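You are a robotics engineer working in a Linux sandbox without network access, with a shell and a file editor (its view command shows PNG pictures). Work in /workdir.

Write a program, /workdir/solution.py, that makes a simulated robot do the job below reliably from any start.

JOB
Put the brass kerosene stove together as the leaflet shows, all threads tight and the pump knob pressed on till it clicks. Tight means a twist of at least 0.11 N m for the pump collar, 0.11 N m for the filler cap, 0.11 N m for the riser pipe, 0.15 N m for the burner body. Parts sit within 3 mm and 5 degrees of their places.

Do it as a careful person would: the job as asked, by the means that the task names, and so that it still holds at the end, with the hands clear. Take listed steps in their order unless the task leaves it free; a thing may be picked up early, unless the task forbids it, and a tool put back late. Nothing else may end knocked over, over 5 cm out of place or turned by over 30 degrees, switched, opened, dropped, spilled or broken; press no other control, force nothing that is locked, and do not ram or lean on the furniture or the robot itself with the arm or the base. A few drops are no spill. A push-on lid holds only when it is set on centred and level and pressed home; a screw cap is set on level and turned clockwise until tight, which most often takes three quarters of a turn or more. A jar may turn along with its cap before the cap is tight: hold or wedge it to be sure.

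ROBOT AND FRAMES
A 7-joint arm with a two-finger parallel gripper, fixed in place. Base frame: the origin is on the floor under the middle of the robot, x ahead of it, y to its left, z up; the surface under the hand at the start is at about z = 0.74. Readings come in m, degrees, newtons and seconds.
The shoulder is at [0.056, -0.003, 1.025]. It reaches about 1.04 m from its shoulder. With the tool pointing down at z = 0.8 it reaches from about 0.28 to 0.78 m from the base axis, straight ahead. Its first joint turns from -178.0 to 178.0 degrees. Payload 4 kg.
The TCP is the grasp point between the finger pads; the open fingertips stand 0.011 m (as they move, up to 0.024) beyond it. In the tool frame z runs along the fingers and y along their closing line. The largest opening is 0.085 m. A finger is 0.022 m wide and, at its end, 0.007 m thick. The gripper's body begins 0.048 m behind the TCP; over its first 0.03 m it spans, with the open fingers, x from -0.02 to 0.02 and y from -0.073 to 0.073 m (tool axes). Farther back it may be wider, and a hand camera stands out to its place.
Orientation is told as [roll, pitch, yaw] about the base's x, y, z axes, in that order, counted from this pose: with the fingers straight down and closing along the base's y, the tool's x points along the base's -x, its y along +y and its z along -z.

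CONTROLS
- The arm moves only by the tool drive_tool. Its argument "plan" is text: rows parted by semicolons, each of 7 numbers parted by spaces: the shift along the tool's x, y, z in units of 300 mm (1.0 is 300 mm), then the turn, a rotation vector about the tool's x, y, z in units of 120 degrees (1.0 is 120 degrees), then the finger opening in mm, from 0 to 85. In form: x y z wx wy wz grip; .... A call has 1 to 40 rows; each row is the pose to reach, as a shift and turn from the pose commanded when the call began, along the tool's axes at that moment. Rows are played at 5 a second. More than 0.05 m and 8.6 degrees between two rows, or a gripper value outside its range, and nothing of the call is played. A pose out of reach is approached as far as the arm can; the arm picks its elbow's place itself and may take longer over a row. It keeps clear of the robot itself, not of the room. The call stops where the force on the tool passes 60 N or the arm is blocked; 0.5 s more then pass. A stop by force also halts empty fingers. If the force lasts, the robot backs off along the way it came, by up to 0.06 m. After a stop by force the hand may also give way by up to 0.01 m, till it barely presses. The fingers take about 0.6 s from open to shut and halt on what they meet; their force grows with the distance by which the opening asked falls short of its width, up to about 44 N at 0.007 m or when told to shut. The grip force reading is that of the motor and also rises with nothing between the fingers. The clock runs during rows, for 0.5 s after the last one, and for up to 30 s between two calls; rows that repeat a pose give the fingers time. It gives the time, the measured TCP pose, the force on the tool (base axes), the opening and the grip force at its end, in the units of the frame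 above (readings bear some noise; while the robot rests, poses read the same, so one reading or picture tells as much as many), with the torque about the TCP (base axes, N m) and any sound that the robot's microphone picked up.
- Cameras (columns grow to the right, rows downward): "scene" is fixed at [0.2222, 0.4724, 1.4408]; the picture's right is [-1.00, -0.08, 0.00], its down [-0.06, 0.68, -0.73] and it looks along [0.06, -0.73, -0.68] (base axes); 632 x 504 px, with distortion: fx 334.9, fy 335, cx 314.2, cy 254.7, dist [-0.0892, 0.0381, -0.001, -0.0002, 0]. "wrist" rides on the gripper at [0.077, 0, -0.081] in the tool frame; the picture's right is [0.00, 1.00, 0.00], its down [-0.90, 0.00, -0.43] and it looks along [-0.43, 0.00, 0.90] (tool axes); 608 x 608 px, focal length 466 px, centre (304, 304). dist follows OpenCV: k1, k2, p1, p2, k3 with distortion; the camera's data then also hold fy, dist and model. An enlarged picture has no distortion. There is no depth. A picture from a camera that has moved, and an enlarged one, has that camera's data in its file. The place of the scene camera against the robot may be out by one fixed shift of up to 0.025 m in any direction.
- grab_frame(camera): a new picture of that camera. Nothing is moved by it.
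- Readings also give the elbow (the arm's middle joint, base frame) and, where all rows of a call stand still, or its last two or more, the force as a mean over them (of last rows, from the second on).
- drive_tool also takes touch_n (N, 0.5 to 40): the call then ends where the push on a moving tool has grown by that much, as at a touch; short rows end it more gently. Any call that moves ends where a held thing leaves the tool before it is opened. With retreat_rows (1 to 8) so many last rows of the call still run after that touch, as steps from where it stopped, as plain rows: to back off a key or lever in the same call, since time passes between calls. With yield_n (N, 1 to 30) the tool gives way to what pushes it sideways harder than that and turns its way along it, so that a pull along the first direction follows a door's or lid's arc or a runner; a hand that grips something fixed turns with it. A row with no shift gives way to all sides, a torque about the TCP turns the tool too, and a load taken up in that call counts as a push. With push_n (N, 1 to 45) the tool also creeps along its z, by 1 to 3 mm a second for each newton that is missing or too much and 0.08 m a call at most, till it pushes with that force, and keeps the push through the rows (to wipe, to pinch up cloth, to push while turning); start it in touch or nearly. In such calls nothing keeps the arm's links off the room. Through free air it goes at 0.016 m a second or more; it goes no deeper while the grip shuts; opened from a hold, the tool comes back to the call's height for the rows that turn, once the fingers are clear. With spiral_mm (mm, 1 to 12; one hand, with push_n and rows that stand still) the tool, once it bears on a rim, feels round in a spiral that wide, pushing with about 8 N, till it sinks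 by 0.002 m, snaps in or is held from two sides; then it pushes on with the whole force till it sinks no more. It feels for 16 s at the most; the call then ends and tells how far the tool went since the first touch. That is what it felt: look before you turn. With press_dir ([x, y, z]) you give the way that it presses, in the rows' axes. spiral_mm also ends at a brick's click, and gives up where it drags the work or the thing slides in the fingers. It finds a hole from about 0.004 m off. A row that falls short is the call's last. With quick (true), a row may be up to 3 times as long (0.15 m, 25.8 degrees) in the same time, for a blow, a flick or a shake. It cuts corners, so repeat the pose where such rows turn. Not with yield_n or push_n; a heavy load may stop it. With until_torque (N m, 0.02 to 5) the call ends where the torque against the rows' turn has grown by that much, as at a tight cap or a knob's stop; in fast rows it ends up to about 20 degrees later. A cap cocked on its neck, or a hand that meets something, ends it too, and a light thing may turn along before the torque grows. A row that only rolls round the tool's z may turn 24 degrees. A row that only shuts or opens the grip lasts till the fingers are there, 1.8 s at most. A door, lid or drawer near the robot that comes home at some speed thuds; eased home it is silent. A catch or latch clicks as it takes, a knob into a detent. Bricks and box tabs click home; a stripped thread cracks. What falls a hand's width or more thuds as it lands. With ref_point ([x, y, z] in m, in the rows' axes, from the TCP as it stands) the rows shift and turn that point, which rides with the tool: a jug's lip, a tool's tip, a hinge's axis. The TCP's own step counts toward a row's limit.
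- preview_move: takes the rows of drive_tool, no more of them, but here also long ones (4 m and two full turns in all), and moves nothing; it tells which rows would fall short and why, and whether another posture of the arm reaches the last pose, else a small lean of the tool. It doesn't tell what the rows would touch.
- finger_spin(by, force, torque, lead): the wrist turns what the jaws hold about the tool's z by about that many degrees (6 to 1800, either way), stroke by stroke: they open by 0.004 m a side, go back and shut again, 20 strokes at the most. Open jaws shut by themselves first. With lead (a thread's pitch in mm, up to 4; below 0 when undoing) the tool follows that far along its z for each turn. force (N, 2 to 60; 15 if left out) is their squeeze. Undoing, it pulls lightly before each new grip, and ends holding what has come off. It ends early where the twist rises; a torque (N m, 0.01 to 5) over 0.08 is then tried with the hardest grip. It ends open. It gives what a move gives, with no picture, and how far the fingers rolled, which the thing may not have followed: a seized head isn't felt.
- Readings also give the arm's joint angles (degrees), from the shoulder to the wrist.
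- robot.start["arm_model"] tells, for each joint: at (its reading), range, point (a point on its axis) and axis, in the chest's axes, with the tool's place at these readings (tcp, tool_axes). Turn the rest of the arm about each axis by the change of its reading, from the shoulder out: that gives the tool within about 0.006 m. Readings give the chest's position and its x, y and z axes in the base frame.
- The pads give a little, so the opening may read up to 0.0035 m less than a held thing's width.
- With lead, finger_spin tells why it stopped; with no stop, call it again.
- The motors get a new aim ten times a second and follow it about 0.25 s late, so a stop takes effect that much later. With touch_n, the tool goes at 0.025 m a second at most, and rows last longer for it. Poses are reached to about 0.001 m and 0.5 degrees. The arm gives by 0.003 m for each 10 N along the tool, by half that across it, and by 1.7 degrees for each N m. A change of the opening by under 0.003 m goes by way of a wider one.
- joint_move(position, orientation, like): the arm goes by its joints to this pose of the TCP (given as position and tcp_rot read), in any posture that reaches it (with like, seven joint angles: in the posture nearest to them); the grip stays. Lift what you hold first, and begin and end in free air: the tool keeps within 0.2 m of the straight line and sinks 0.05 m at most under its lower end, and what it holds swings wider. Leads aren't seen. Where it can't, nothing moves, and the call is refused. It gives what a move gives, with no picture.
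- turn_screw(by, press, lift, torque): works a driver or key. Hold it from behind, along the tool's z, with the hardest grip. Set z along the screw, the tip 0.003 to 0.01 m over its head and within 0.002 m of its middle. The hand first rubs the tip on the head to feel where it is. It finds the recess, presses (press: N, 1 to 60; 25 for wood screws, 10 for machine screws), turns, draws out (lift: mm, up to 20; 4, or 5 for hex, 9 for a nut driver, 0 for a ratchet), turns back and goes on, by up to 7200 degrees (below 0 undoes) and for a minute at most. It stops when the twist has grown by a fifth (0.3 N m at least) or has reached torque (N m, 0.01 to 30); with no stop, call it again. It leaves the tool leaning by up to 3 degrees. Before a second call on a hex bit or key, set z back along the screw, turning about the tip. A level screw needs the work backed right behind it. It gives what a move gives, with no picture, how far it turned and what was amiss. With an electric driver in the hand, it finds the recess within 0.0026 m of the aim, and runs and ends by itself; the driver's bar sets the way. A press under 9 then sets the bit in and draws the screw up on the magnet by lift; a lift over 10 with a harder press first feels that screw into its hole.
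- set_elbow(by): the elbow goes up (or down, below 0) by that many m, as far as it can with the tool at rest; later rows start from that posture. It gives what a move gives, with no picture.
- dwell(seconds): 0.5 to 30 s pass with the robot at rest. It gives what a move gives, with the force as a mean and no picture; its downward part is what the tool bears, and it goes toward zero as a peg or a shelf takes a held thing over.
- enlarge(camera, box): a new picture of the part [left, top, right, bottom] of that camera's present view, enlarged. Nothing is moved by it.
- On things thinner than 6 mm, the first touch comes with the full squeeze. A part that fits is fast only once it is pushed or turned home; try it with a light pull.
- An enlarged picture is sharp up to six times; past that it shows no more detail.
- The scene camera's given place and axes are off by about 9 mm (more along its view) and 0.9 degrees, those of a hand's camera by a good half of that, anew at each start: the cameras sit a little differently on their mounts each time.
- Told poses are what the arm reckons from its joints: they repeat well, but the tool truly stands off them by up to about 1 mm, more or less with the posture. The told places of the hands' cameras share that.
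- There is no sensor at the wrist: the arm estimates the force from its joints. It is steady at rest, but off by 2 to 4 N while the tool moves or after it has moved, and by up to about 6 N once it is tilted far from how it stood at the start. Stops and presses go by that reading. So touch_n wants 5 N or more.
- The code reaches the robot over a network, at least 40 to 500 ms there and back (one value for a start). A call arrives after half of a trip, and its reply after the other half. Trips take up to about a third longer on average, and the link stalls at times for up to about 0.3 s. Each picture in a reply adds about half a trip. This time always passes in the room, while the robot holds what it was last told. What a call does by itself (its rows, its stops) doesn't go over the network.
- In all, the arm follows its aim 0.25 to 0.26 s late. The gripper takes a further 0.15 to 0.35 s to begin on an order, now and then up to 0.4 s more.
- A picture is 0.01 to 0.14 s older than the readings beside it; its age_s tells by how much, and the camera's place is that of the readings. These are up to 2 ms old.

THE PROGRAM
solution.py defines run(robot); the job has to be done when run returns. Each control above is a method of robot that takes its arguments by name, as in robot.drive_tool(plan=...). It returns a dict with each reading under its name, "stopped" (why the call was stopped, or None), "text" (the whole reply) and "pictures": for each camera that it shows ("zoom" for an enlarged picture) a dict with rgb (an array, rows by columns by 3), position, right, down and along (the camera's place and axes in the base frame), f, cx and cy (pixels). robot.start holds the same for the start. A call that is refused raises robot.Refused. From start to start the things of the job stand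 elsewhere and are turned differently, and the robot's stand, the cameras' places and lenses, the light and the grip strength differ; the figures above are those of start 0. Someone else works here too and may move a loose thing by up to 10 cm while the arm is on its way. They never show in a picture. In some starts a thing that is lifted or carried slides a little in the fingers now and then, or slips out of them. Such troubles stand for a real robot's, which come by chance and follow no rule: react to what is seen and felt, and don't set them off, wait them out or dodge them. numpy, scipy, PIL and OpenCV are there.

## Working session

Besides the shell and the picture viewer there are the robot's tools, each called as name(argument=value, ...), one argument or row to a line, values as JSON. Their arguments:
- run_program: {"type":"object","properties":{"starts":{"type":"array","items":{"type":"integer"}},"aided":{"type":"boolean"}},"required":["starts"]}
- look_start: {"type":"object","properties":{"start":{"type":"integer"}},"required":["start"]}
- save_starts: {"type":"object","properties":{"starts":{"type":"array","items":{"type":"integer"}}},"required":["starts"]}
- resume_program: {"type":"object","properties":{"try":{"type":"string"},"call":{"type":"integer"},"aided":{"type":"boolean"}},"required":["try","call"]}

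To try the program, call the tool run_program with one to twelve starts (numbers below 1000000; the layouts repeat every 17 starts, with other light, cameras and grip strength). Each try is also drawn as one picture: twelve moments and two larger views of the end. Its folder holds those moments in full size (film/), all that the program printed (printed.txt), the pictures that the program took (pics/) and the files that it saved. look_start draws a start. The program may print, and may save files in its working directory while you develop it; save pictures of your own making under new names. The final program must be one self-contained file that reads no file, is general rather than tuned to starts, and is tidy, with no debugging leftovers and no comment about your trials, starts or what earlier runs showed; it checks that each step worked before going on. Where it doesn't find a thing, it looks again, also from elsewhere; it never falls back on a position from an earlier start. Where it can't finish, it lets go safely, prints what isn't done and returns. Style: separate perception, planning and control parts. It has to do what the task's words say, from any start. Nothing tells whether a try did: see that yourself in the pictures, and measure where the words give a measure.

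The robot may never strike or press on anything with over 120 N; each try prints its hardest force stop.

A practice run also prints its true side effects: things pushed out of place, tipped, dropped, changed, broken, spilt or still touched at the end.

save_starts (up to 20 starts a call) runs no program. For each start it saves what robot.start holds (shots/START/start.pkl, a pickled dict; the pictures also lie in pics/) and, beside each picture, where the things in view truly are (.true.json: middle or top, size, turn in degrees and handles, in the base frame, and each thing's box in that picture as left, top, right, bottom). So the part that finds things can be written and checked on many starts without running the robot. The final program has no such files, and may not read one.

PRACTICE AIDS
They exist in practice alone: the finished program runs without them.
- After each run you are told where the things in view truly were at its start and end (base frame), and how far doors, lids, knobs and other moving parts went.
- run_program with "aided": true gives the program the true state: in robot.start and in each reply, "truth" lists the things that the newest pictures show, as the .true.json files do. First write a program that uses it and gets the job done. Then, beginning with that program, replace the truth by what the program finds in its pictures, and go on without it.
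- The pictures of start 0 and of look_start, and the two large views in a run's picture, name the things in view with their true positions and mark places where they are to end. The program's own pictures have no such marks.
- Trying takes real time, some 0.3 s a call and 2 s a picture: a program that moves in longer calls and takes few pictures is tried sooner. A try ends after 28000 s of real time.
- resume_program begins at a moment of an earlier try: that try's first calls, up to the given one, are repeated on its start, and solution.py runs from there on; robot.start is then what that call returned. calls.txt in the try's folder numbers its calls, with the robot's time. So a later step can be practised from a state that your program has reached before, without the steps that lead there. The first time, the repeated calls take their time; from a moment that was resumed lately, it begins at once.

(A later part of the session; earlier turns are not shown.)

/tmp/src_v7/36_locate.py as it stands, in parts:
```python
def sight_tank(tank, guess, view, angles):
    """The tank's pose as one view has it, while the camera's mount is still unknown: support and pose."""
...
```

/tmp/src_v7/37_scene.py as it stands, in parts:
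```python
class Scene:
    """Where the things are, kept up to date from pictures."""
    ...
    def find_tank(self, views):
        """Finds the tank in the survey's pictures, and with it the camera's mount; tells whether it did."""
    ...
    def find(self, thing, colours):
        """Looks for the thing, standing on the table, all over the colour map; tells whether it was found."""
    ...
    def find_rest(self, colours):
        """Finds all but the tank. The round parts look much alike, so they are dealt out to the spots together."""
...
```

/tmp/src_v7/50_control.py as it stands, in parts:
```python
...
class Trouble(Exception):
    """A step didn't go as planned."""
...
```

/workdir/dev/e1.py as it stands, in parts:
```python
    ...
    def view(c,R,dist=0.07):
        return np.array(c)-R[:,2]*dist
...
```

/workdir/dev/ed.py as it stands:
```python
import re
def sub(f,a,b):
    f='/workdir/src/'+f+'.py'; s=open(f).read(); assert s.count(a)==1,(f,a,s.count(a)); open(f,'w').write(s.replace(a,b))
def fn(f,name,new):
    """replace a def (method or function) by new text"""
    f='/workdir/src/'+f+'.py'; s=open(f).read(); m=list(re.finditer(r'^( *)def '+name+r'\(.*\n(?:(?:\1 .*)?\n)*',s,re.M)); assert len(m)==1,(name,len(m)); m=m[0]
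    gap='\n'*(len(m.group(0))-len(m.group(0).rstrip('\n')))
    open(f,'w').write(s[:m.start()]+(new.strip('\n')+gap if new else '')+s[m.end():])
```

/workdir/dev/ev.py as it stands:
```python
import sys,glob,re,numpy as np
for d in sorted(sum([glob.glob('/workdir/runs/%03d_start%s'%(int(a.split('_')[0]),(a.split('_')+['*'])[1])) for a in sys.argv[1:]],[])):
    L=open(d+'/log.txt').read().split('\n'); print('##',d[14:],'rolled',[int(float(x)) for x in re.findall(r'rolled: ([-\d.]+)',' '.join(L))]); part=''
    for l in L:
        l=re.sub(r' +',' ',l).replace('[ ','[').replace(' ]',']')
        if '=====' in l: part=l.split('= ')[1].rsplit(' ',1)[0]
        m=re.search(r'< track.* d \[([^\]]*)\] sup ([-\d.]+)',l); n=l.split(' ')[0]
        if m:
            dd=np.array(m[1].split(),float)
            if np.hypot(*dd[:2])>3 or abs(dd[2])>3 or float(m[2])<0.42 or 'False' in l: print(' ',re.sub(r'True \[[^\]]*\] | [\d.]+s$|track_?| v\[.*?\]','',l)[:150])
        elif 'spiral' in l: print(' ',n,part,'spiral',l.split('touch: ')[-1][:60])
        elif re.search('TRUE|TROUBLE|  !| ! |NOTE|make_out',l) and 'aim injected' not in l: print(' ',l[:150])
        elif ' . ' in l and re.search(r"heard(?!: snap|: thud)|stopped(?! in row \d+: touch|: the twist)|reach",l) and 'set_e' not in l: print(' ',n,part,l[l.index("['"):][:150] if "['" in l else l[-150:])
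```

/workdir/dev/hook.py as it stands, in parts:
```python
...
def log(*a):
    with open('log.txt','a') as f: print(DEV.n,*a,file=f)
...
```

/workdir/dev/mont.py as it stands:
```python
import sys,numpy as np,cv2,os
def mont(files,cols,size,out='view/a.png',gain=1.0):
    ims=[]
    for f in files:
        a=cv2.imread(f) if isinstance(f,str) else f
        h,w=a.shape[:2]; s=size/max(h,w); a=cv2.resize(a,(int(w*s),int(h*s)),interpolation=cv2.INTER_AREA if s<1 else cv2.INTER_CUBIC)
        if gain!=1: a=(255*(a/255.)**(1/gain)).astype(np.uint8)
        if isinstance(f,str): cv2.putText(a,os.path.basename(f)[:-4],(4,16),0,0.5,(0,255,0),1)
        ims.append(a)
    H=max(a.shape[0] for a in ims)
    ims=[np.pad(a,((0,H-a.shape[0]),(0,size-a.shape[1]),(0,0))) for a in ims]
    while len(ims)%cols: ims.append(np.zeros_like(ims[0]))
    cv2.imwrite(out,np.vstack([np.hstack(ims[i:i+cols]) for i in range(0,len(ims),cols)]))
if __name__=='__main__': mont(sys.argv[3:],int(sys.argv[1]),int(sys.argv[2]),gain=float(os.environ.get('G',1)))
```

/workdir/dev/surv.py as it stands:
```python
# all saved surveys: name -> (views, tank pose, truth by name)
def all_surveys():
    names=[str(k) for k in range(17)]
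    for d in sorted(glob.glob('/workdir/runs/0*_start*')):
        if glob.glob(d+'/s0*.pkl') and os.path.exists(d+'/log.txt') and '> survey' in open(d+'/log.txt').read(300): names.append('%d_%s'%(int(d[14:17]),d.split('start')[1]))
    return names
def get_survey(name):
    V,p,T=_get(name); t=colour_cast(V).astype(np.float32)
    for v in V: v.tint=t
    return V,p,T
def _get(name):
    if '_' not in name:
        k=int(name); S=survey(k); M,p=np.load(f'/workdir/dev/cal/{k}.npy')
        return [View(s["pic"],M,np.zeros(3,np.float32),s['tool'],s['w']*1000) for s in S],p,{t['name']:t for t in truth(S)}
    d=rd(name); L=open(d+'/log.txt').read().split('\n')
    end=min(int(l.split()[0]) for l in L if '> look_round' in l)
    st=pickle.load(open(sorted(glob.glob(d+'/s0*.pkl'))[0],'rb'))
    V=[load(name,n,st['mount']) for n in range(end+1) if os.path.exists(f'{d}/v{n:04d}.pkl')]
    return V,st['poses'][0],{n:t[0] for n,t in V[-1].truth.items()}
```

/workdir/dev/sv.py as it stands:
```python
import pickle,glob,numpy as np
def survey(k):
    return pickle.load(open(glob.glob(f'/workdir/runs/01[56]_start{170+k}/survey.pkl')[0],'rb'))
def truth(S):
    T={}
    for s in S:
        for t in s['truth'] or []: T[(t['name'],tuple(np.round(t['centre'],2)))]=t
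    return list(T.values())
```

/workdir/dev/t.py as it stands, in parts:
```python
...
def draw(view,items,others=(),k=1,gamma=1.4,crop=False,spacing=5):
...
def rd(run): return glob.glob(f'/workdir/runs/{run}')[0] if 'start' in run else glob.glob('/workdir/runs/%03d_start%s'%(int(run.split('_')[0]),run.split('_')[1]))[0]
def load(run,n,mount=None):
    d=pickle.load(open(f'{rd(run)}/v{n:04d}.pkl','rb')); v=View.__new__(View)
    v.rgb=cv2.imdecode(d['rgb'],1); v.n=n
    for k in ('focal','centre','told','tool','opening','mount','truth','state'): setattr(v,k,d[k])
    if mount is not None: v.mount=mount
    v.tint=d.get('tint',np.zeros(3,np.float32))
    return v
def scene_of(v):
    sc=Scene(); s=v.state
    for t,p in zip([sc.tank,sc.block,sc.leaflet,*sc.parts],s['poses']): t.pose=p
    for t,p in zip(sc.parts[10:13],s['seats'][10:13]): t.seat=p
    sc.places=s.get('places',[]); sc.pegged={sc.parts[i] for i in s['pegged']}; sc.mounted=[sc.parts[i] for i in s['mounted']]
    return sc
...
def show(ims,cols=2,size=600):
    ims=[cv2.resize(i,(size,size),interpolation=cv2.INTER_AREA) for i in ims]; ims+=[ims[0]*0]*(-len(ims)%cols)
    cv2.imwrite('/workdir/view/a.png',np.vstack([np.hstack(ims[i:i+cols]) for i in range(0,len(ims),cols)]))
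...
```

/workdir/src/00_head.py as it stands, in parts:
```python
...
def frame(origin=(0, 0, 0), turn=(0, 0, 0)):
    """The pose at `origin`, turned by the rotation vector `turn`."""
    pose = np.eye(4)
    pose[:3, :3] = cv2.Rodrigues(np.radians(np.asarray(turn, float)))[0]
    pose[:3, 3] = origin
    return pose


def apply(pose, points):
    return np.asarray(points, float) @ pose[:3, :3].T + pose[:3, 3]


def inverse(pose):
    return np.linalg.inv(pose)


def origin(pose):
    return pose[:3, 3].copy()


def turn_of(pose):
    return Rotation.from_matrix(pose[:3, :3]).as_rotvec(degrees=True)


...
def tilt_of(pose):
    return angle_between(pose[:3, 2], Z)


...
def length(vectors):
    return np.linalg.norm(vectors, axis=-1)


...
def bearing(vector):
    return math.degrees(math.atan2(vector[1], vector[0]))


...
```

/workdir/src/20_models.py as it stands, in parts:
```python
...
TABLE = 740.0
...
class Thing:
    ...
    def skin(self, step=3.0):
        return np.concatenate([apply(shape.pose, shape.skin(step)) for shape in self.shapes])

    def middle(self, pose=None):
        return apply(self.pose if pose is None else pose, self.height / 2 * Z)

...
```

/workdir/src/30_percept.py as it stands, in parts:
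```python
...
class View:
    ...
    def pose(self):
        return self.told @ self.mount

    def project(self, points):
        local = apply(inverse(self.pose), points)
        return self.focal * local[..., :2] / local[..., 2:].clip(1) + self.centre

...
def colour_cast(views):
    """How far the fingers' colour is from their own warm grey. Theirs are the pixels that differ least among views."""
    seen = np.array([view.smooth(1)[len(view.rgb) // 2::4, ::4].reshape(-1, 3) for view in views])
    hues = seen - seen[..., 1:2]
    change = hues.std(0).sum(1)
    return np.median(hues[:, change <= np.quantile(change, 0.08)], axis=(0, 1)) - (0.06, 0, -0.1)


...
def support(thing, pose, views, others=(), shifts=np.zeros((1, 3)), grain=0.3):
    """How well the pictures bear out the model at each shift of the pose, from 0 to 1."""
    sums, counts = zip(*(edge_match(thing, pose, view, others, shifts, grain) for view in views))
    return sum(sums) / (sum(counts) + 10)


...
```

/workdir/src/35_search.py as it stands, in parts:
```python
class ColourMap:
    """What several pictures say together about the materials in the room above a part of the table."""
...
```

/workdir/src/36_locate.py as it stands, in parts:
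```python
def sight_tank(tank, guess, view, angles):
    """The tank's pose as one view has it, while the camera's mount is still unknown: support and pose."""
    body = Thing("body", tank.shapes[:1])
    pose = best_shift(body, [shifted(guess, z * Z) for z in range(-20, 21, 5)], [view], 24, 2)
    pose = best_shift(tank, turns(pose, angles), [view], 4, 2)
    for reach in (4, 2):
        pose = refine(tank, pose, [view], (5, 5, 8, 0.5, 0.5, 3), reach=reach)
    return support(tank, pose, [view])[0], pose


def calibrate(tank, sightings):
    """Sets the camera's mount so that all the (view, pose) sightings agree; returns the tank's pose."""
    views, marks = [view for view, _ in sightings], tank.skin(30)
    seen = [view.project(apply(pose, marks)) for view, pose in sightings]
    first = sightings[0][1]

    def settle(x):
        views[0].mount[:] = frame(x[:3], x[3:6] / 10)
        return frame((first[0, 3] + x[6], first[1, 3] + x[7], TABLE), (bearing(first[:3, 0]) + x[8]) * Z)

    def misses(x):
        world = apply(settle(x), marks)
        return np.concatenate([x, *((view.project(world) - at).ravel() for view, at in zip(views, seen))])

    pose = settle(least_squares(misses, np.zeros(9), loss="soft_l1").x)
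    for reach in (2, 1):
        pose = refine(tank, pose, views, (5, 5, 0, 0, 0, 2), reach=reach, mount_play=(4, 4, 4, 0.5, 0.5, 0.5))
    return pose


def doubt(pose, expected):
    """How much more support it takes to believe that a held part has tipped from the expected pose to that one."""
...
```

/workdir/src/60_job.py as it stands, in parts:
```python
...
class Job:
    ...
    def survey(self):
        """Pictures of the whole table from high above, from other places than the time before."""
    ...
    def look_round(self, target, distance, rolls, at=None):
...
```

```bash
cd /workdir && export OMP_NUM_THREADS=1 && n=$(ls runs | tail -1 | cut -c2-3) && python3 dev/ev.py $n | cut -c1-200
```

```text
## 051_start319 rolled []
  46 NOTE injected drop pump rod
  63 < make_out pump rod 0.01 [666. 304. 768.] err [303.3 -243.2 -54.8] tilt 50.1/27 [59, 61, 63]
  69 < make_out pump rod 0.00 [629. 327. 797.] err [265.9 -219.6 -26.] tilt 96.0/27 [65, 67, 69]
  75 < make_out pump rod 0.00 [609. 315. 792.] err [246.1 -231.7 -30.7] tilt 98.9/27 [71, 73, 75]
  89 < make_out pump rod 0.00 [342. 567. 788.] err [-20.7 20. -35.5] tilt 6.4/27 [85, 87, 89]
  92 ! the robot refused joint_move: it found no way there; nothing moved
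  121 < make_out pump rod 0.00 [630. 439. 747.] err [267.5 -108.2 -75.9] tilt 92.0/27 [116, 118, 121]
  127 < make_out pump rod 0.00 [504. 410. 747.] err [140.9 -136.6 -75.9] tilt 92.0/27 [123, 125, 127]
  133 < make_out pump rod 0.00 [649. 497. 747.] err [286.2 -49.5 -75.9] tilt 92.0/27 [129, 131, 133]
  133 TROUBLE in search the pump rod isn't to be seen
  133 NOTE GAVE UP pump rod
  134 NOTE [([0.363, 0.547, 0.823], 27)]
## 051_start410 rolled []
  2 ! the robot refused joint_move: it found no way there; nothing moved
  44 NOTE injected drop pump rod
  62 < make_out pump rod 0.74 [456. 327. 832.] err [-1.2 -1.1 -0.1] tilt 0.2/0 [58, 60, 62]
## 051_start424 rolled []
  2 ! the robot refused joint_move: it found no way there; nothing moved
  45 TRUE MOVE pump rod [0.413, 0.4, 0.86] [0.393, 0.315, 0.747] yaw -26.0 -26.0 tilt 91
  45 NOTE injected drop pump rod
  63 < make_out pump rod 0.61 [393. 314. 747.] err [0.5 -0.6 0.1] tilt 92.0/91 [59, 61, 63]
  79 TRUE MOVE pump rod [0.531, 0.058, 0.781] [0.531, 0.059, 0.747] yaw 70.0 70.0 tilt 91
  88 < make_out pump rod 0.60 [532. 58. 747.] err [0.8 -0.9 0.1] tilt 92.0/91 [84, 86, 88]
  99 < held pump rod d [-0.4 0.7 -5.] sup 0.37 err [0.4 0.3 -5.3] tilt 0.1/1
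  107 < seated pump rod d [0.3 -0.6 4.3] sup 0.68 err [0.9 -0.3 -0.] tilt 1.3/2
## 051_start434 rolled []
  48 TRUE MOVE pump rod [0.398, 0.025, 0.86] [0.442, 0.027, 0.773] yaw -88.0 -78.0 tilt 136
  48 NOTE injected drop pump rod
  58 < make_out pump rod 0.00 [395. 26. 747.] err [-47. -1.3 -25.9] tilt 92.0/136 [54, 56, 58]
  73 < make_out pump rod 0.64 [440. 28. 773.] err [-1.7 0.9 0.5] tilt 136.5/136 [68, 70, 73]
  88 TRUE MOVE pump rod [0.473, -0.29, 0.783] [0.473, -0.292, 0.747] yaw 170.0 170.0 tilt 92
  98 < make_out pump rod 0.68 [472. -291. 747.] err [-1.4 1.2 0.1] tilt 92.0/91 [94, 96, 98]
  99 TRUE MOVE pump rod [0.473, -0.292, 0.747] [0.481, -0.202, 0.747] yaw 170.0 -7.0 tilt 91
  102 <  pump rod False [479.3 -247.5 748.6] d [0. 0. 0.] sup 0.00 err [-9.4 -88.8 0.1] tilt 92.0/91
  120 < make_out pump rod 0.63 [480. -201. 747.] err [-1.2 1.3 0.1] tilt 92.0/91 [116, 118, 120]
  143 < seated pump rod False [343.1 -138.4 809.8] d [0. 0. 0.] sup 0.24 err [-1.8 0.8 0.8] tilt 0.3/2
## 051_start448 rolled []
  39 TROUBLE in get_ready the tank isn't made out from close by
## 051_start488 rolled []
  45 TRUE MOVE pump rod [0.511, -0.079, 0.86] [0.511, -0.079, 0.79] yaw -124.0 -135.0 tilt 0
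  45 NOTE injected drop pump rod
  55 < make_out pump rod 0.61 [512. -78. 789.] err [1.4 1.4 -1.] tilt 0.5/0 [51, 53, 55]
```

```bash
cd /workdir && export OMP_NUM_THREADS=1 && tail -22 runs/051_start448/log.txt | cut -c1-140; cat > dev/c7.py <<'E'
exec(open('/workdir/dev/t.py').read())
V=[load('51_448',n) for n in range(0,41) if os.path.exists(f"{rd('51_448')}/v{n:04d}.pkl")]
sc=scene_of(V[-1]); t=sc.tank; print(origin(V[-1].mount),turn_of(V[-1].mount),origin(t.pose),bearing(t.pose[:3,0]),V[-1].truth['stove tank'][0]['yaw'],V[-1].tint)
ims=[]
for v in V[-6:]:
    s,p=sight_tank(t,t.pose,v,[0]); print(v.n,round(s,2),origin(p)); ims.append(draw(v,[(t,p)]))
show(ims,3,450)
E
python3 dev/c7.py
```

```text
13    . joint  25.0 [ 110.8  577.8 1149.9] [  0.1  34.9 -94.9] F [ 2.  -0.5 -1.6] w 85.2 j [-1.  0.] 
15    . joint  27.6 [ 376.2  486.2 1149.9] [  -0.2   34.9 -122.8] F [ 0.6  0.3 -1.3] w 85.2 j [-1.  0.] 
17    . joint  30.0 [ 567.1  281.2 1150.1] [   0.1   34.9 -150.8] F [ 1.   1.  -1.9] w 85.2 j [2. 1.] 
19    . joint  32.5 [ 639.6    9.9 1150.1] [  -0.3   34.9 -179.2] F [-0.1  0.8 -0.3] w 85.2 j [1. 1.] 
21    . joint  34.9 [ 576.3 -264.  1150.3] [ -0.4  34.9 152.7] F [ 0.2  2.2 -2. ] w 85.2 j [2. 1.] 
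23    . joint  37.4 [ 392.4 -475.3 1150.8] [ -0.3  35.  125. ] F [-0.9  1.7 -1. ] w 85.2 j [2. 1.] 
24  < find leaflet True [466.6 668.7 740. ] d   err [-39.2 -11.1  -1. ] tilt 0.0/0 1.4s
24  < find peg block True [119.3 530.8 740. ] d   err [-23.7 -11.2   0. ] tilt 0.0/0 1.0s
24 > look_round 
25    . drive  48.4 [ 339.6  283.3 1034. ] [  0.3   0.1 114.7] F [ 0.1 -0.3 -0.9] w 85.2 j [ -42. -123.] 
26    . drive  49.5 [ 337.2  281.9 1036.4] [  0.2   0.  114.7] F [ 1.   1.5 -0.7] w 85.2 j [ -42. -123.] 
27    . set_e {'by': 0.2} 51.1 [ 337.8  282.1 1036.4] [  0.3   0.  114.7] F [-0.8  1.6  1.8] w 85.2 j [ -24. -117.] ['out of reach, approach
29    . drive  55.5 [ 348.4  410.3 1037.2] [   0.1    0.2 -125. ] F [-0.1 -0.6 -0.3] w 85.2 j [-48. -19.] 
30    . set_e {'by': 0.2} 57.9 [ 348.4  409.5 1037. ] [   0.1    0.2 -125.1] F [-0.2  1.3  0.2] w 85.2 j [-3. -1.] ['out of reach, approache
32    . drive  62.1 [ 233.7  356.6 1036.4] [-0.1 -0.2 -5.1] F [0.6 1.2 0.1] w 85.2 j [-29. 103.] 
33 > look_round 
34    . drive  64.0 [279.8 352.2 937.4] [ 0.1  0.  -5.3] F [-1.2  1.2 -0.7] w 85.2 j [-27. 105.] 
36    . drive  68.2 [321.9 371.2 937.4] [  -0.3    0.  -125.1] F [-0.6  0.6  0.3] w 85.2 j [2. 2.] 
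38    . drive  72.6 [317.7 324.9 937.5] [ -0.3   0.  114.8] F [1.  2.2 0.5] w 85.2 j [  31. -103.] 
39 TROUBLE in get_ready the tank isn't made out from close by
39 > withdraw 
40    . drive  76.7 [ 318.1  325.8 1070.4] [ -0.4  -0.1 114.9] F [ 0.7  2.5 -0.1] w 85.2 j [  35. -108.] 
[-17.62  11.48   5.43] [-0.24  0.41 -0.33] [306.61 349.52 740.  ] -131.58195912146957 -42.0 [0.04 0.   0.  ]
28 0.12 [332.42 350.16 738.76]
31 0.76 [306.49 348.89 742.98]
33 0.14 [329.49 336.84 742.41]
35 0.1 [329.28 338.92 754.38]
37 0.74 [306.96 349.41 742.99]
39 0.05 [331.8  351.64 739.85]
```

View /workdir/view/a.png

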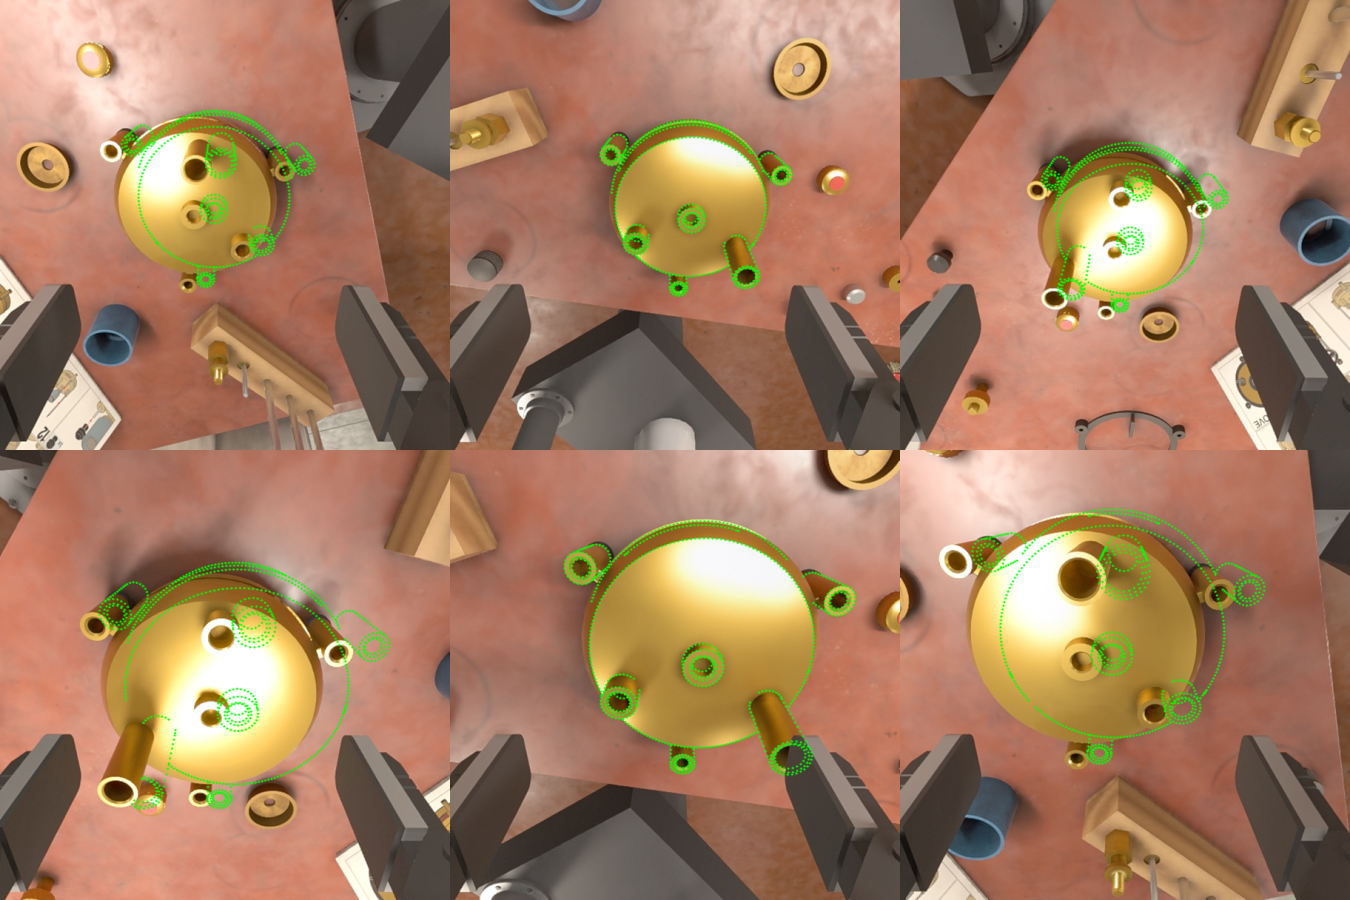

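```bash
cd /workdir && export OMP_NUM_THREADS=1 && cat > dev/c7.py <<'E'
exec(open('/workdir/dev/t.py').read())
I=np.eye(4)
V=[load('51_448',n,I) for n in range(0,25) if os.path.exists(f"{rd('51_448')}/v{n:04d}.pkl")]
_c=calibrate; _r=refine
def refine(*a,**k):
    if 'mount_play' in k: print('  before refine',origin(I),turn_of(I))
    return _r(*a,**k)
def calibrate(t,S):
    print([(v.n,origin(p),round(bearing(p[:3,0]),1),round(tilt_of(p),1),round(support(t,p,[v])[0],2)) for v,p in S],len(t.skin(30))); return _c(t,S)
sc=Scene(); sc.find_tank(V); print(origin(I),turn_of(I),origin(sc.tank.pose))
E
python3 dev/c7.py; for f in runs/051_start448/pics/01[0-9]_wrist.json; do echo $f $(cat $f | sed 's/.*age_s/age/'); done; head -14 runs/051_start448/log.txt | cut -c1-150
```

```text
[(10, array([326.1 , 351.86, 744.99]), -132.0, 0.2, np.float64(0.8)), (16, array([324.7 , 353.39, 747.66]), -131.6, 0.5, np.float64(0.78))] 696
  before refine [-17.39  11.16   5.4 ] [-0.16  0.27 -0.27]
  before refine [-17.52  11.29   5.42] [-0.21  0.35 -0.32]
[-17.62  11.48   5.43] [-0.24  0.41 -0.33] [306.61 349.52 740.  ]
runs/051_start448/pics/010_wrist.json age": 0.112}
runs/051_start448/pics/013_wrist.json age": 0.112}
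runs/051_start448/pics/015_wrist.json age": 0.135}
runs/051_start448/pics/018_wrist.json age": 0.13}
0 > get_ready 
0 > survey 
1    . drive  2.3 [ 420.2  185.8 1150.3] [ 0.  -0.1  0. ] F [ 0.1 -0.1 -0.8] w 85.2 j [-39. 143.] 
2    . joint  6.8 [ 446.  -102.5 1142.9] [  11.7   -0.1 -118.8] F [-0.8  0.6  0.3] w 85.2 j [-13.  72.] 
3    . joint  11.3 [ 250.  -329.2 1150. ] [ -0.1  25.3 120.1] F [-0.8 -0.2 -0.6] w 85.2 j [2. 0.] 
5    . joint  14.2 [ 412.  -141.9 1149.6] [ -0.1  24.8 158. ] F [ 0.2  0.4 -0.5] w 85.2 j [-0.  0.] 
7    . joint  17.0 [ 425.6  105.3 1149.6] [   0.1   24.9 -164. ] F [-0.8 -1.3 -1.4] w 85.2 j [-2.  0.] 
9    . joint  19.8 [ 282.8  307.4 1150.5] [   0.1   24.8 -126. ] F [ 1.2  0.  -0.6] w 85.2 j [-2.  1.] 
11    . joint  22.6 [  46.2  379.9 1150.4] [  0.2  24.9 -87.9] F [ 1.7  0.2 -0.6] w 85.2 j [-3.  1.] 
13    . joint  25.0 [ 110.8  577.8 1149.9] [  0.1  34.9 -94.9] F [ 2.  -0.5 -1.6] w 85.2 j [-1.  0.] 
15    . joint  27.6 [ 376.2  486.2 1149.9] [  -0.2   34.9 -122.8] F [ 0.6  0.3 -1.3] w 85.2 j [-1.  0.] 
17    . joint  30.0 [ 567.1  281.2 1150.1] [   0.1   34.9 -150.8] F [ 1.   1.  -1.9] w 85.2 j [2. 1.] 
19    . joint  32.5 [ 639.6    9.9 1150.1] [  -0.3   34.9 -179.2] F [-0.1  0.8 -0.3] w 85.2 j [1. 1.] 
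21    . joint  34.9 [ 576.3 -264.  1150.3] [ -0.4  34.9 152.7] F [ 0.2  2.2 -2. ] w 85.2 j [2. 1.] 
```

```bash
cd /workdir && export OMP_NUM_THREADS=1 && python3 - <<'E'
import sys; sys.path.append('dev')
from ed import *
sub('36_locate','for z in range(-20, 21, 5)], [view], 24, 2)','for z in range(-25, 26, 5)], [view], 40, 2)')
fn('36_locate','calibrate','''
def calibrate(tank, sightings):
    """Sets the camera's mount so that all the (view, pose) sightings agree; returns the tank's pose."""
    views, marks = [view for view, _ in sightings], tank.skin(30)
    seen = np.array([view.project(apply(pose, marks)) for view, pose in sightings])
    first, play = sightings[0][1], (4, 4, 8, 0.5, 0.5, 0.5)

    def settle(x):
        views[0].mount[:] = frame(x[:3], x[3:6])
        return frame((first[0, 3] + x[6], first[1, 3] + x[7], TABLE), (bearing(first[:3, 0]) + x[8]) * Z)

    def misses(x):
        world = apply(settle(x), marks)
        pixels = np.array([view.project(world) for view in views])
        return np.concatenate([x[:6] / play, (pixels - seen).ravel() * 1.5 / math.sqrt(len(marks))])

    pose = settle(least_squares(misses, np.zeros(9)).x)
    for reach in (2, 1, 1):
        pose = refine(tank, pose, views, (5, 5, 0, 0, 0, 2), reach=reach, mount_play=play)
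    return pose
''')
fn('60_job','get_ready','''
    def calibrate(self):
        """Calibrates the camera on close views of the tank; tells whether enough of them show it."""
        tank = self.scene.tank
        views = [*self.look_round(tank.middle(), 350, (-120, 0, 120)),
                 *self.look_round(tank.middle(), 240, (120, 0, -120))]
        return self.scene.calibrate(tank.pose, views) >= 4

    def get_ready(self):
        """Finds the tank and the tall things round it, calibrates the camera, and then finds everything else."""
        arm, scene, views = self.arm, self.scene, []
        for last_try in (False, False, True):
            fresh = self.survey()
            views += fresh
            arm.tint[:] = colour_cast([arm.first_view, *views])
            if scene.find_tank(fresh):
                colours = ColourMap(views, scene.tank.middle(), 560)
                found = [scene.find(thing, colours) for thing in (scene.leaflet, scene.block)]
                if (all(found) or last_try) and self.calibrate():
                    scene.find_rest(ColourMap(views, scene.tank.middle(), 560))
                    return
        raise Trouble("the tank isn't made out")
''')
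E
cat > dev/c4.py <<'E'
exec(open('/workdir/dev/t.py').read()); exec(open('/workdir/dev/surv.py').read())
k=int(sys.argv[1]); rng=np.random.default_rng(k); big=k%2; R=[]
for name in ['51_448']+[n for n in all_surveys() if '_' in n][::-1][:int(sys.argv[2])]:
    d=rd(name); L=open(d+'/log.txt').read().split('\n'); end=min(int(l.split()[0]) for l in L if '> look_round' in l)
    if name=='51_448': M=np.eye(4); p=np.eye(4); last=40
    else: f=sorted(glob.glob(d+'/s0*.pkl'))[0]; st=pickle.load(open(f,'rb')); M=st['mount']; p=st['poses'][0]; last=int(f[-8:-4])
    I=np.eye(4); A=[load(name,n,I) for n in range(last+1) if os.path.exists(f'{d}/v{n:04d}.pkl')]
    V=[v for v in A if v.n<=end]; C=[v for v in A if v.n>end]; t=colour_cast(V).astype(np.float32)
    M2=frame(rng.choice([-1,1],3)*(11,11,26),rng.choice([-1,1],3)*1.0) if big and name!='51_448' else M
    for v in A: v.told=v.told@M@inverse(M2); v.tint=t
    sc=Scene(); t0=time.time()
    if not sc.find_tank(V): print(name,'FAIL',origin(M2),flush=True); continue
    e1=origin(inverse(M2)@I); n=sc.calibrate(sc.tank.pose,C)
    e=inverse(M2)@I; q=inverse(p)@sc.tank.pose
    if name!='51_448': R.append([*e1,*origin(e),*turn_of(e),*origin(q)[:2],n,time.time()-t0])
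    if n<6 or length(origin(e))>.7: print(name,n,len(C),e1,origin(e),turn_of(e),origin(q)[:2],flush=True)
R=np.array(R); print(k,'rms',np.sqrt((R**2).mean(0)),'\n  max',abs(R).max(0))
E
timeout 570 python3 dev/c4.py 0 50 > /tmp/o0 & timeout 570 python3 dev/c4.py 1 50 > /tmp/o1; wait; cat /tmp/o0 /tmp/o1
```

```text
51_448 6 6 [-0.98  0.95  5.12] [4.51 3.14 4.04] [ 0.04  0.5  -0.15] [330.9  344.09]
0 rms [1.3  1.22 0.59 0.01 0.01 0.   0.   0.   0.02 0.   0.   6.   7.91] 
  max [ 4.06  3.79  1.89  0.04  0.05  0.02  0.01  0.01  0.07  0.    0.    6.   10.67]
51_448 6 6 [-0.98  0.95  5.12] [4.51 3.14 4.04] [ 0.04  0.5  -0.15] [330.9  344.09]
1 rms [3.72 2.17 1.04 0.02 0.02 0.01 0.   0.01 0.05 0.   0.   6.   8.2 ] 
  max [ 9.72  7.77  3.69  0.06  0.07  0.04  0.02  0.01  0.13  0.01  0.01  6.   10.12]
```

```bash
cd /workdir && export OMP_NUM_THREADS=1 && timeout 60 python3 dev/mk.py && wc -l src/*.py solution.py && cat src/60_job.py
```

```text
   113 src/00_head.py
   106 src/10_shapes.py
   186 src/20_models.py
   235 src/30_percept.py
   193 src/35_search.py
    64 src/36_locate.py
   151 src/37_scene.py
   282 src/40_plan.py
   131 src/50_control.py
   363 src/60_job.py
  1923 solution.py
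  3747 total
# ---------------------------------------------------------------------------- the job

class Job:
    def __init__(self, robot):
        self.arm, self.scene = Arm(robot), Scene()
        self.held, self.in_hand = None, np.eye(4)    # the part between the fingers, and its pose in the tool's frame
        self.last_rest = None                        # where the part at hand was last known to be at rest
        self.reviewed = False                        # whether the stove has been looked over for the part at hand
        self.survey_turns = itertools.cycle((0, -12, 8))

    # Getting about and looking.

    def travel(self, goal):
        arm, part = self.arm, self.held
        arm.raise_elbow()
        arm.untwist()
        way = route(arm.pose, goal, arm.joints[6], max(arm.width, arm.opening), part, inverse(self.in_hand),
                    self.scene.obstacles(part))
        if part:
            arm.follow(*way[:-1], step=25)
            if arm.feel(goal, step=8, force=15):
                raise Trouble(f"the {part.name} met something on its way down")
        else:
            arm.follow(*way)
        arm.raise_elbow()

    def survey(self):
        """Pictures of the whole table from high above, from other places than the time before."""
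        arm, poses, views = self.arm, survey_poses(next(self.survey_turns)), []
        arm.opening = 85
        if self.scene.known():
            self.travel(min(poses, key=lambda pose: length(origin(pose) - origin(arm.pose))))
        else:
            arm.rise(SURVEY_HEIGHT - arm.pose[2, 3])
        for pose in poses:
            with contextlib.suppress(Trouble):
                arm.swing(pose)
                views.append(arm.look())
        return views

    def look_round(self, target, distance, rolls, at=None):
        views = []
        for pose in viewpoints(target, distance, rolls, self.scene.obstacles(self.held)):
            self.travel(pose)
            if not self.held and self.arm.opening < 85:
                self.arm.grip(85)
            views.append(self.arm.look(at))
        return views

    def calibrate(self):
        """Calibrates the camera on close views of the tank; tells whether enough of them show it."""
        tank = self.scene.tank
        views = [*self.look_round(tank.middle(), 350, (-120, 0, 120)),
                 *self.look_round(tank.middle(), 240, (120, 0, -120))]
        return self.scene.calibrate(tank.pose, views) >= 4

    def get_ready(self):
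        """Finds the tank and the tall things round it, calibrates the camera, and then finds everything else."""
        arm, scene, views = self.arm, self.scene, []
        for last_try in (False, False, True):
            fresh = self.survey()
            views += fresh
            arm.tint[:] = colour_cast([arm.first_view, *views])
            if scene.find_tank(fresh):
                colours = ColourMap(views, scene.tank.middle(), 560)
                found = [scene.find(thing, colours) for thing in (scene.leaflet, scene.block)]
                if (all(found) or last_try) and self.calibrate():
                    scene.find_rest(ColourMap(views, scene.tank.middle(), 560))
                    return
        raise Trouble("the tank isn't made out")

    def colour_maps(self, thing):
        """Ever wider looks for a thing: round its last place, round the tank, and all over the table."""
        tank = self.scene.tank
        places = [(*other.middle()[:2], TABLE) for other in (thing, tank) if other.pose is not None]
        for place, rolls in zip(np.array(places), ((-120, 0, 120), (140, 50, -50, -140))):
            if views := self.look_round(place, 400, rolls):
                yield ColourMap(views, place, 300)
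        if not self.held:
            yield ColourMap(self.survey(), tank.middle(), 600)

    def look_closely(self, part, guess):
        part.pose = guess
        bounds = part.middle() + (part.extent + 10) * SIX_WAYS
        views = self.look_round(part.middle(), 260, (-80, 0, 80), bounds)
        return self.scene.make_out(part, guess, views) if views else (0, guess)

    def search_part(self, part, guesses):
        """Looks closely at one likely place after another, until the part is clearly seen; tells whether it is."""
        scene, best = self.scene, (self.scene.MADE_OUT, part.pose)
        suspects = (pose for colours in self.colour_maps(part) for pose in scene.suspects(part, colours)[:3])
        for guess in itertools.chain(guesses, suspects):
            best = max(best, self.look_closely(part, guess), key=lambda match: match[0])
            if best[0] > scene.FOUND:
                break
        score, part.pose = best
        return score > scene.MADE_OUT

    def search(self, thing, guesses=()):
        """Finds a thing anew. The tank and the peg block may have been moved; a part may also have fallen."""
        if thing in self.scene.parts:
            found = self.search_part(thing, guesses)
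        else:
            found = any(self.scene.find(thing, colours) for colours in self.colour_maps(thing))
        if not found:
            raise Trouble(f"the {thing.name} isn't to be seen")

    # Taking a part.

    def approach(self, part):
        """Brings the open hand over the part and makes sure that it is there; returns what is planned for it."""
        arm, scene = self.arm, self.scene
        thing = scene.block if part in scene.pegged else part
        for again in range(3):
            if again or part.pose is None:
                self.search(thing)
            self.last_rest, plan = part.pose, choose_transfer(part, scene)
            if not plan:
                self.nudge(part)
                raise Trouble(f"the hand can't get at the {part.name}")
            arm.opening = plan.opening
            self.travel(shifted(plan.source @ plan.grasp, 50 * Z))
            if scene.track(thing, [arm.look(), arm.look(part.points())]):
                plan.source = part.pose @ inverse(self.last_rest) @ plan.source
                return plan
        raise Trouble(f"the {part.name} isn't where it seemed to be")

    def nudge(self, part):
        arm = self.arm
        if nudge := plan_nudge(part, self.scene):
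            tool, way = nudge
            arm.opening = 0
            self.travel(shifted(tool, 50 * Z))
            if not arm.feel(tool, step=4, force=10):
                arm.feel(shifted(tool, way), step=3)
                part.pose = self.last_rest = shifted(part.pose, 0.9 * (origin(arm.pose) - origin(tool)))
            arm.rise(70)

    def grasp(self, part, plan):
        arm, take = self.arm, plan.source @ plan.grasp
        arm.follow(shifted(take, 35 * Z), step=15)
        if arm.feel(take, step=4, force=10):
            raise Trouble(f"the fingers met something on their way to the {part.name}")
        arm.settle(take)
        arm.grip(0)
        if abs(arm.width - span(part, plan.grasp) + 1) > max(3.2, 0.12 * part.width):
            raise Trouble(f"the fingers missed the {part.name}")
        centring = -(inverse(arm.pose) @ take)[1, 3] * Y
        self.held, self.in_hand = part, shifted(inverse(arm.pose) @ plan.source, centring)
        lift = 50 + part.sag * (part in self.scene.pegged)
        self.scene.pegged.discard(part)
        arm.follow(shifted(arm.pose, lift * Z), step=10)

    def fetch(self, part):
        """Takes the part so that it can go on its seat; returns the tool's pose for that."""
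        for _ in range(4):
            plan = self.approach(part)
            self.grasp(part, plan)
            if part.is_at(self.scene.seat(part), plan.target):
                return plan.target @ plan.grasp
            self.set_down(plan.target @ plan.grasp)
            self.search(part, [part.pose])
        raise Trouble(f"the {part.name} won't stand up")

    def set_down(self, tool):
        part = self.held
        self.travel(shifted(tool, 35 * Z))
        self.arm.feel(shifted(tool, -3 * Z))
        self.release()
        self.last_rest = part.pose
        self.arm.rise(45)

    def put_aside(self, part):
        """Sets the held part down on the table, as nearly at rest as the grasp allows."""
        place, grasp = free_place(self.scene, part), inverse(self.in_hand)
        for targets in resting_places(part, place):
            if best := easiest(part, choices_for(part, targets, grasp), self.scene.obstacles(part)):
                return self.set_down(best[1] @ best[2])
        return self.set_down(part.grounded(hand_pose(place, outward(place)) @ self.in_hand) @ grasp)

    def release(self):
        part, self.held = self.held, None
        part.pose = self.arm.pose @ self.in_hand
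        self.arm.grip(span(part, inverse(self.in_hand)) + 12)

    # Putting it on the stove.

    def tool_for(self, foot):
        """The tool pose, with about the present heading, that holds the part upright with its foot there."""
        pose = upright(self.arm.pose @ self.in_hand)
        if self.held.period:
            turn = turn_of(inverse(pose) @ self.scene.tank.pose)[2]
            pose = pose @ frame(turn=math.remainder(turn, self.held.period) * Z)
        return shifted(pose, foot - origin(pose)) @ inverse(self.in_hand)

    def aim(self, part, put):
        """Holds the part beside and above its seat and measures both. `put` is in the tank's frame."""
        arm, scene, tank = self.arm, self.scene, self.scene.tank
        tool, back = tank.pose @ put, 0 if part.period else max(part.radius, 15)
        self.travel(shifted(tool, polar(-back, heading_of(tool), part.entry + 35)))
        part.pose = arm.pose @ self.in_hand
        mouth = apply(scene.seat(part), circle(14, part.entry, 10)[0])
        wide, close = arm.look(), arm.look(np.concatenate([part.points(), mouth]))
        if not scene.track_held(part, close):
            raise Trouble(f"the {part.name} isn't made out between the fingers")
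        self.in_hand = inverse(close.tool) @ part.pose
        if not (showing([wide], tank, tank.pose) and scene.track(tank, [wide, close]) or self.reviewed):
            raise Trouble("the tank isn't made out")
        if part.on_rod:
            scene.track_seated(scene.rod, [close])

    def lower(self, part):
        """Feels the part down onto its seat; tells whether it got there."""
        arm, home = self.arm, origin(self.scene.seat(part))
        rod = self.scene.rod
        mouth = apply(rod.pose, rod.height * Z) if part.on_rod else home + part.entry * Z
        halts = [mouth + 4 * Z] + [home + 14 * Z] * (part.entry > 40 and not part.slim)
        arm.follow(at_height(self.tool_for(mouth), arm.pose[2, 3]), step=15)
        for halt, step in zip(halts, (4, 1.5)):
            tool = self.tool_for(halt)
            if arm.feel(at_height(arm.pose, tool[2, 3] + 12), tool, step=step):
                break
            arm.settle(tool, origin(self.in_hand))
        for again in range(3):
            if again:
                arm.spiral()
            if not arm.feel(shifted(arm.pose, -(self.gap(part) + 8) * Z)):
                return False
            if self.gap(part) < (8 if part.slim else 2.8) or part.clicks and arm.clicked:
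                return True
        return False

    def gap(self, part):
        """How far the held part still is above where it comes to rest."""
        return (self.arm.pose @ self.in_hand - self.scene.seat(part))[2, 3] - THREAD_DEPTH * bool(part.twist)

    def insert(self, part, tool):
        arm, put = self.arm, inverse(self.scene.tank.pose) @ tool
        arm.clicked = False
        for _ in range(3):
            self.aim(part, put)
            if self.lower(part):
                return
            rest = arm.pose
            if arm.feel(shifted(rest, (part.entry + 20 - self.gap(part)) * Z), step=3, force=9):
                arm.feel(rest)
                return
        raise Trouble(f"the {part.name} doesn't go onto its seat")

    def press_home(self, part):
        for force in (15, 25, 40):
            self.arm.feel(shifted(self.arm.pose, -15 * Z), force=force)
            if self.arm.clicked:
                return
        raise Trouble(f"the {part.name} didn't click")

    def tighten(self, part):
        """Screws the part down; a thread that binds early or never gets tight is undone again."""
        arm = self.arm
        tool = frame(origin(self.scene.seat(part)) + THREAD_DEPTH * Z) @ hold(part, heading_of(arm.pose), 0, part.grip)
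        arm.follow(tool, step=5)
        arm.settle(tool)
        rolled, tight = arm.spin(1800, part.twist)
        if not tight or rolled < 0.6 * 360 * THREAD_DEPTH / PITCH:
            arm.spin(-rolled - 120, 2 * part.twist)
            raise Trouble(f"the thread of the {part.name} didn't take")

    def inspect(self, part):
        arm, scene = self.arm, self.scene
        if not (scene.track_seated(part, [arm.look(part.points())])
                or scene.track_seated(part, self.look_round(part.middle(), 230, (-60, 60), part.points()))):
            raise Trouble(f"the {part.name} isn't seen on its seat")

    def put_on(self, part):
        """A thread is checked by its turns and its torque, the knob by its click, any other part by a look."""
        self.insert(part, self.fetch(part))
        if part.clicks:
            self.press_home(part)
        self.release()
        if part.twist:
            self.tighten(part)
        self.arm.rise(45)
        if part.fastened:
            part.pose = self.scene.seat(part)
        else:
            self.inspect(part)

    # Getting over troubles.

    def recover(self, part):
        """Gets the hand empty and clear, and finds out where the part is now."""
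        arm, scene = self.arm, self.scene
        if self.held and arm.width > 2:
            self.put_aside(part)
        else:
            if self.held:
                self.release()
            arm.grip(max(arm.opening, arm.width + 8))
            arm.rise(40)
        if part in scene.pegged:
            self.search(scene.block)
            scene.pegged.discard(part)
            self.last_rest = part.pose
        places = [] if self.last_rest is None else [self.last_rest, scene.seat(part)]
        self.search(part, [pose for pose in places if length((part.middle(pose) - part.middle())[:2]) < 25])
        if part.peg and part.is_at(scene.block.pose @ frame(part.peg), part.pose):
            scene.pegged.add(part)

    def review(self):
        """Looks whether the stove still stands there with its loose parts on, and puts back any that aren't."""
        scene, tank = self.scene, self.scene.tank
        for again in range(2):
            if again:
                self.search(tank)
            views = self.look_round(apply(tank.pose, 150 * Z), 280, (-70, 70))
            if views and scene.track(tank, views):
                break
        for part in scene.exposed():
            if views and not scene.track_seated(part, views):
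                scene.mounted.remove(part)
                self.install(part, astray=True)
        self.reviewed = True

    def install(self, part, astray=False):
        self.last_rest, self.reviewed = part.pose, False
        for _ in range(8):
            try:
                if astray:
                    self.recover(part)
                    self.review()
                if not astray or part.fastened or not part.is_at(self.scene.seat(part), part.pose):
                    self.put_on(part)
                self.scene.mounted.append(part)
                return
            except Trouble as trouble:
                print(f"Trouble with the {part.name}: {trouble}.")
                astray = True
        raise Trouble(f"the {part.name} couldn't be put on")

    def withdraw(self):
        """Puts whatever is still held on the table, or else lowers it till it rests, and lifts the hand clear."""
        arm = self.arm
        if self.held:
            with contextlib.suppress(Trouble):
                self.put_aside(self.held)
        if self.held:
            arm.feel(at_height(arm.pose, TABLE), step=4)
            self.release()
        arm.rise(max(TABLE + 330 - arm.pose[2, 3], 0))


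def run(robot):
    job = Job(robot)
    try:
        job.get_ready()
        for part in job.scene.parts:
            job.install(part)
    except Exception as error:
        print(f"Stopped: {error}.")
    with contextlib.suppress(Trouble):
        job.withdraw()
    left = [part.name for part in job.scene.parts if part not in job.scene.mounted]
    print(f"Not put on: {', '.join(left)}." if left else "The stove is put together.")
```

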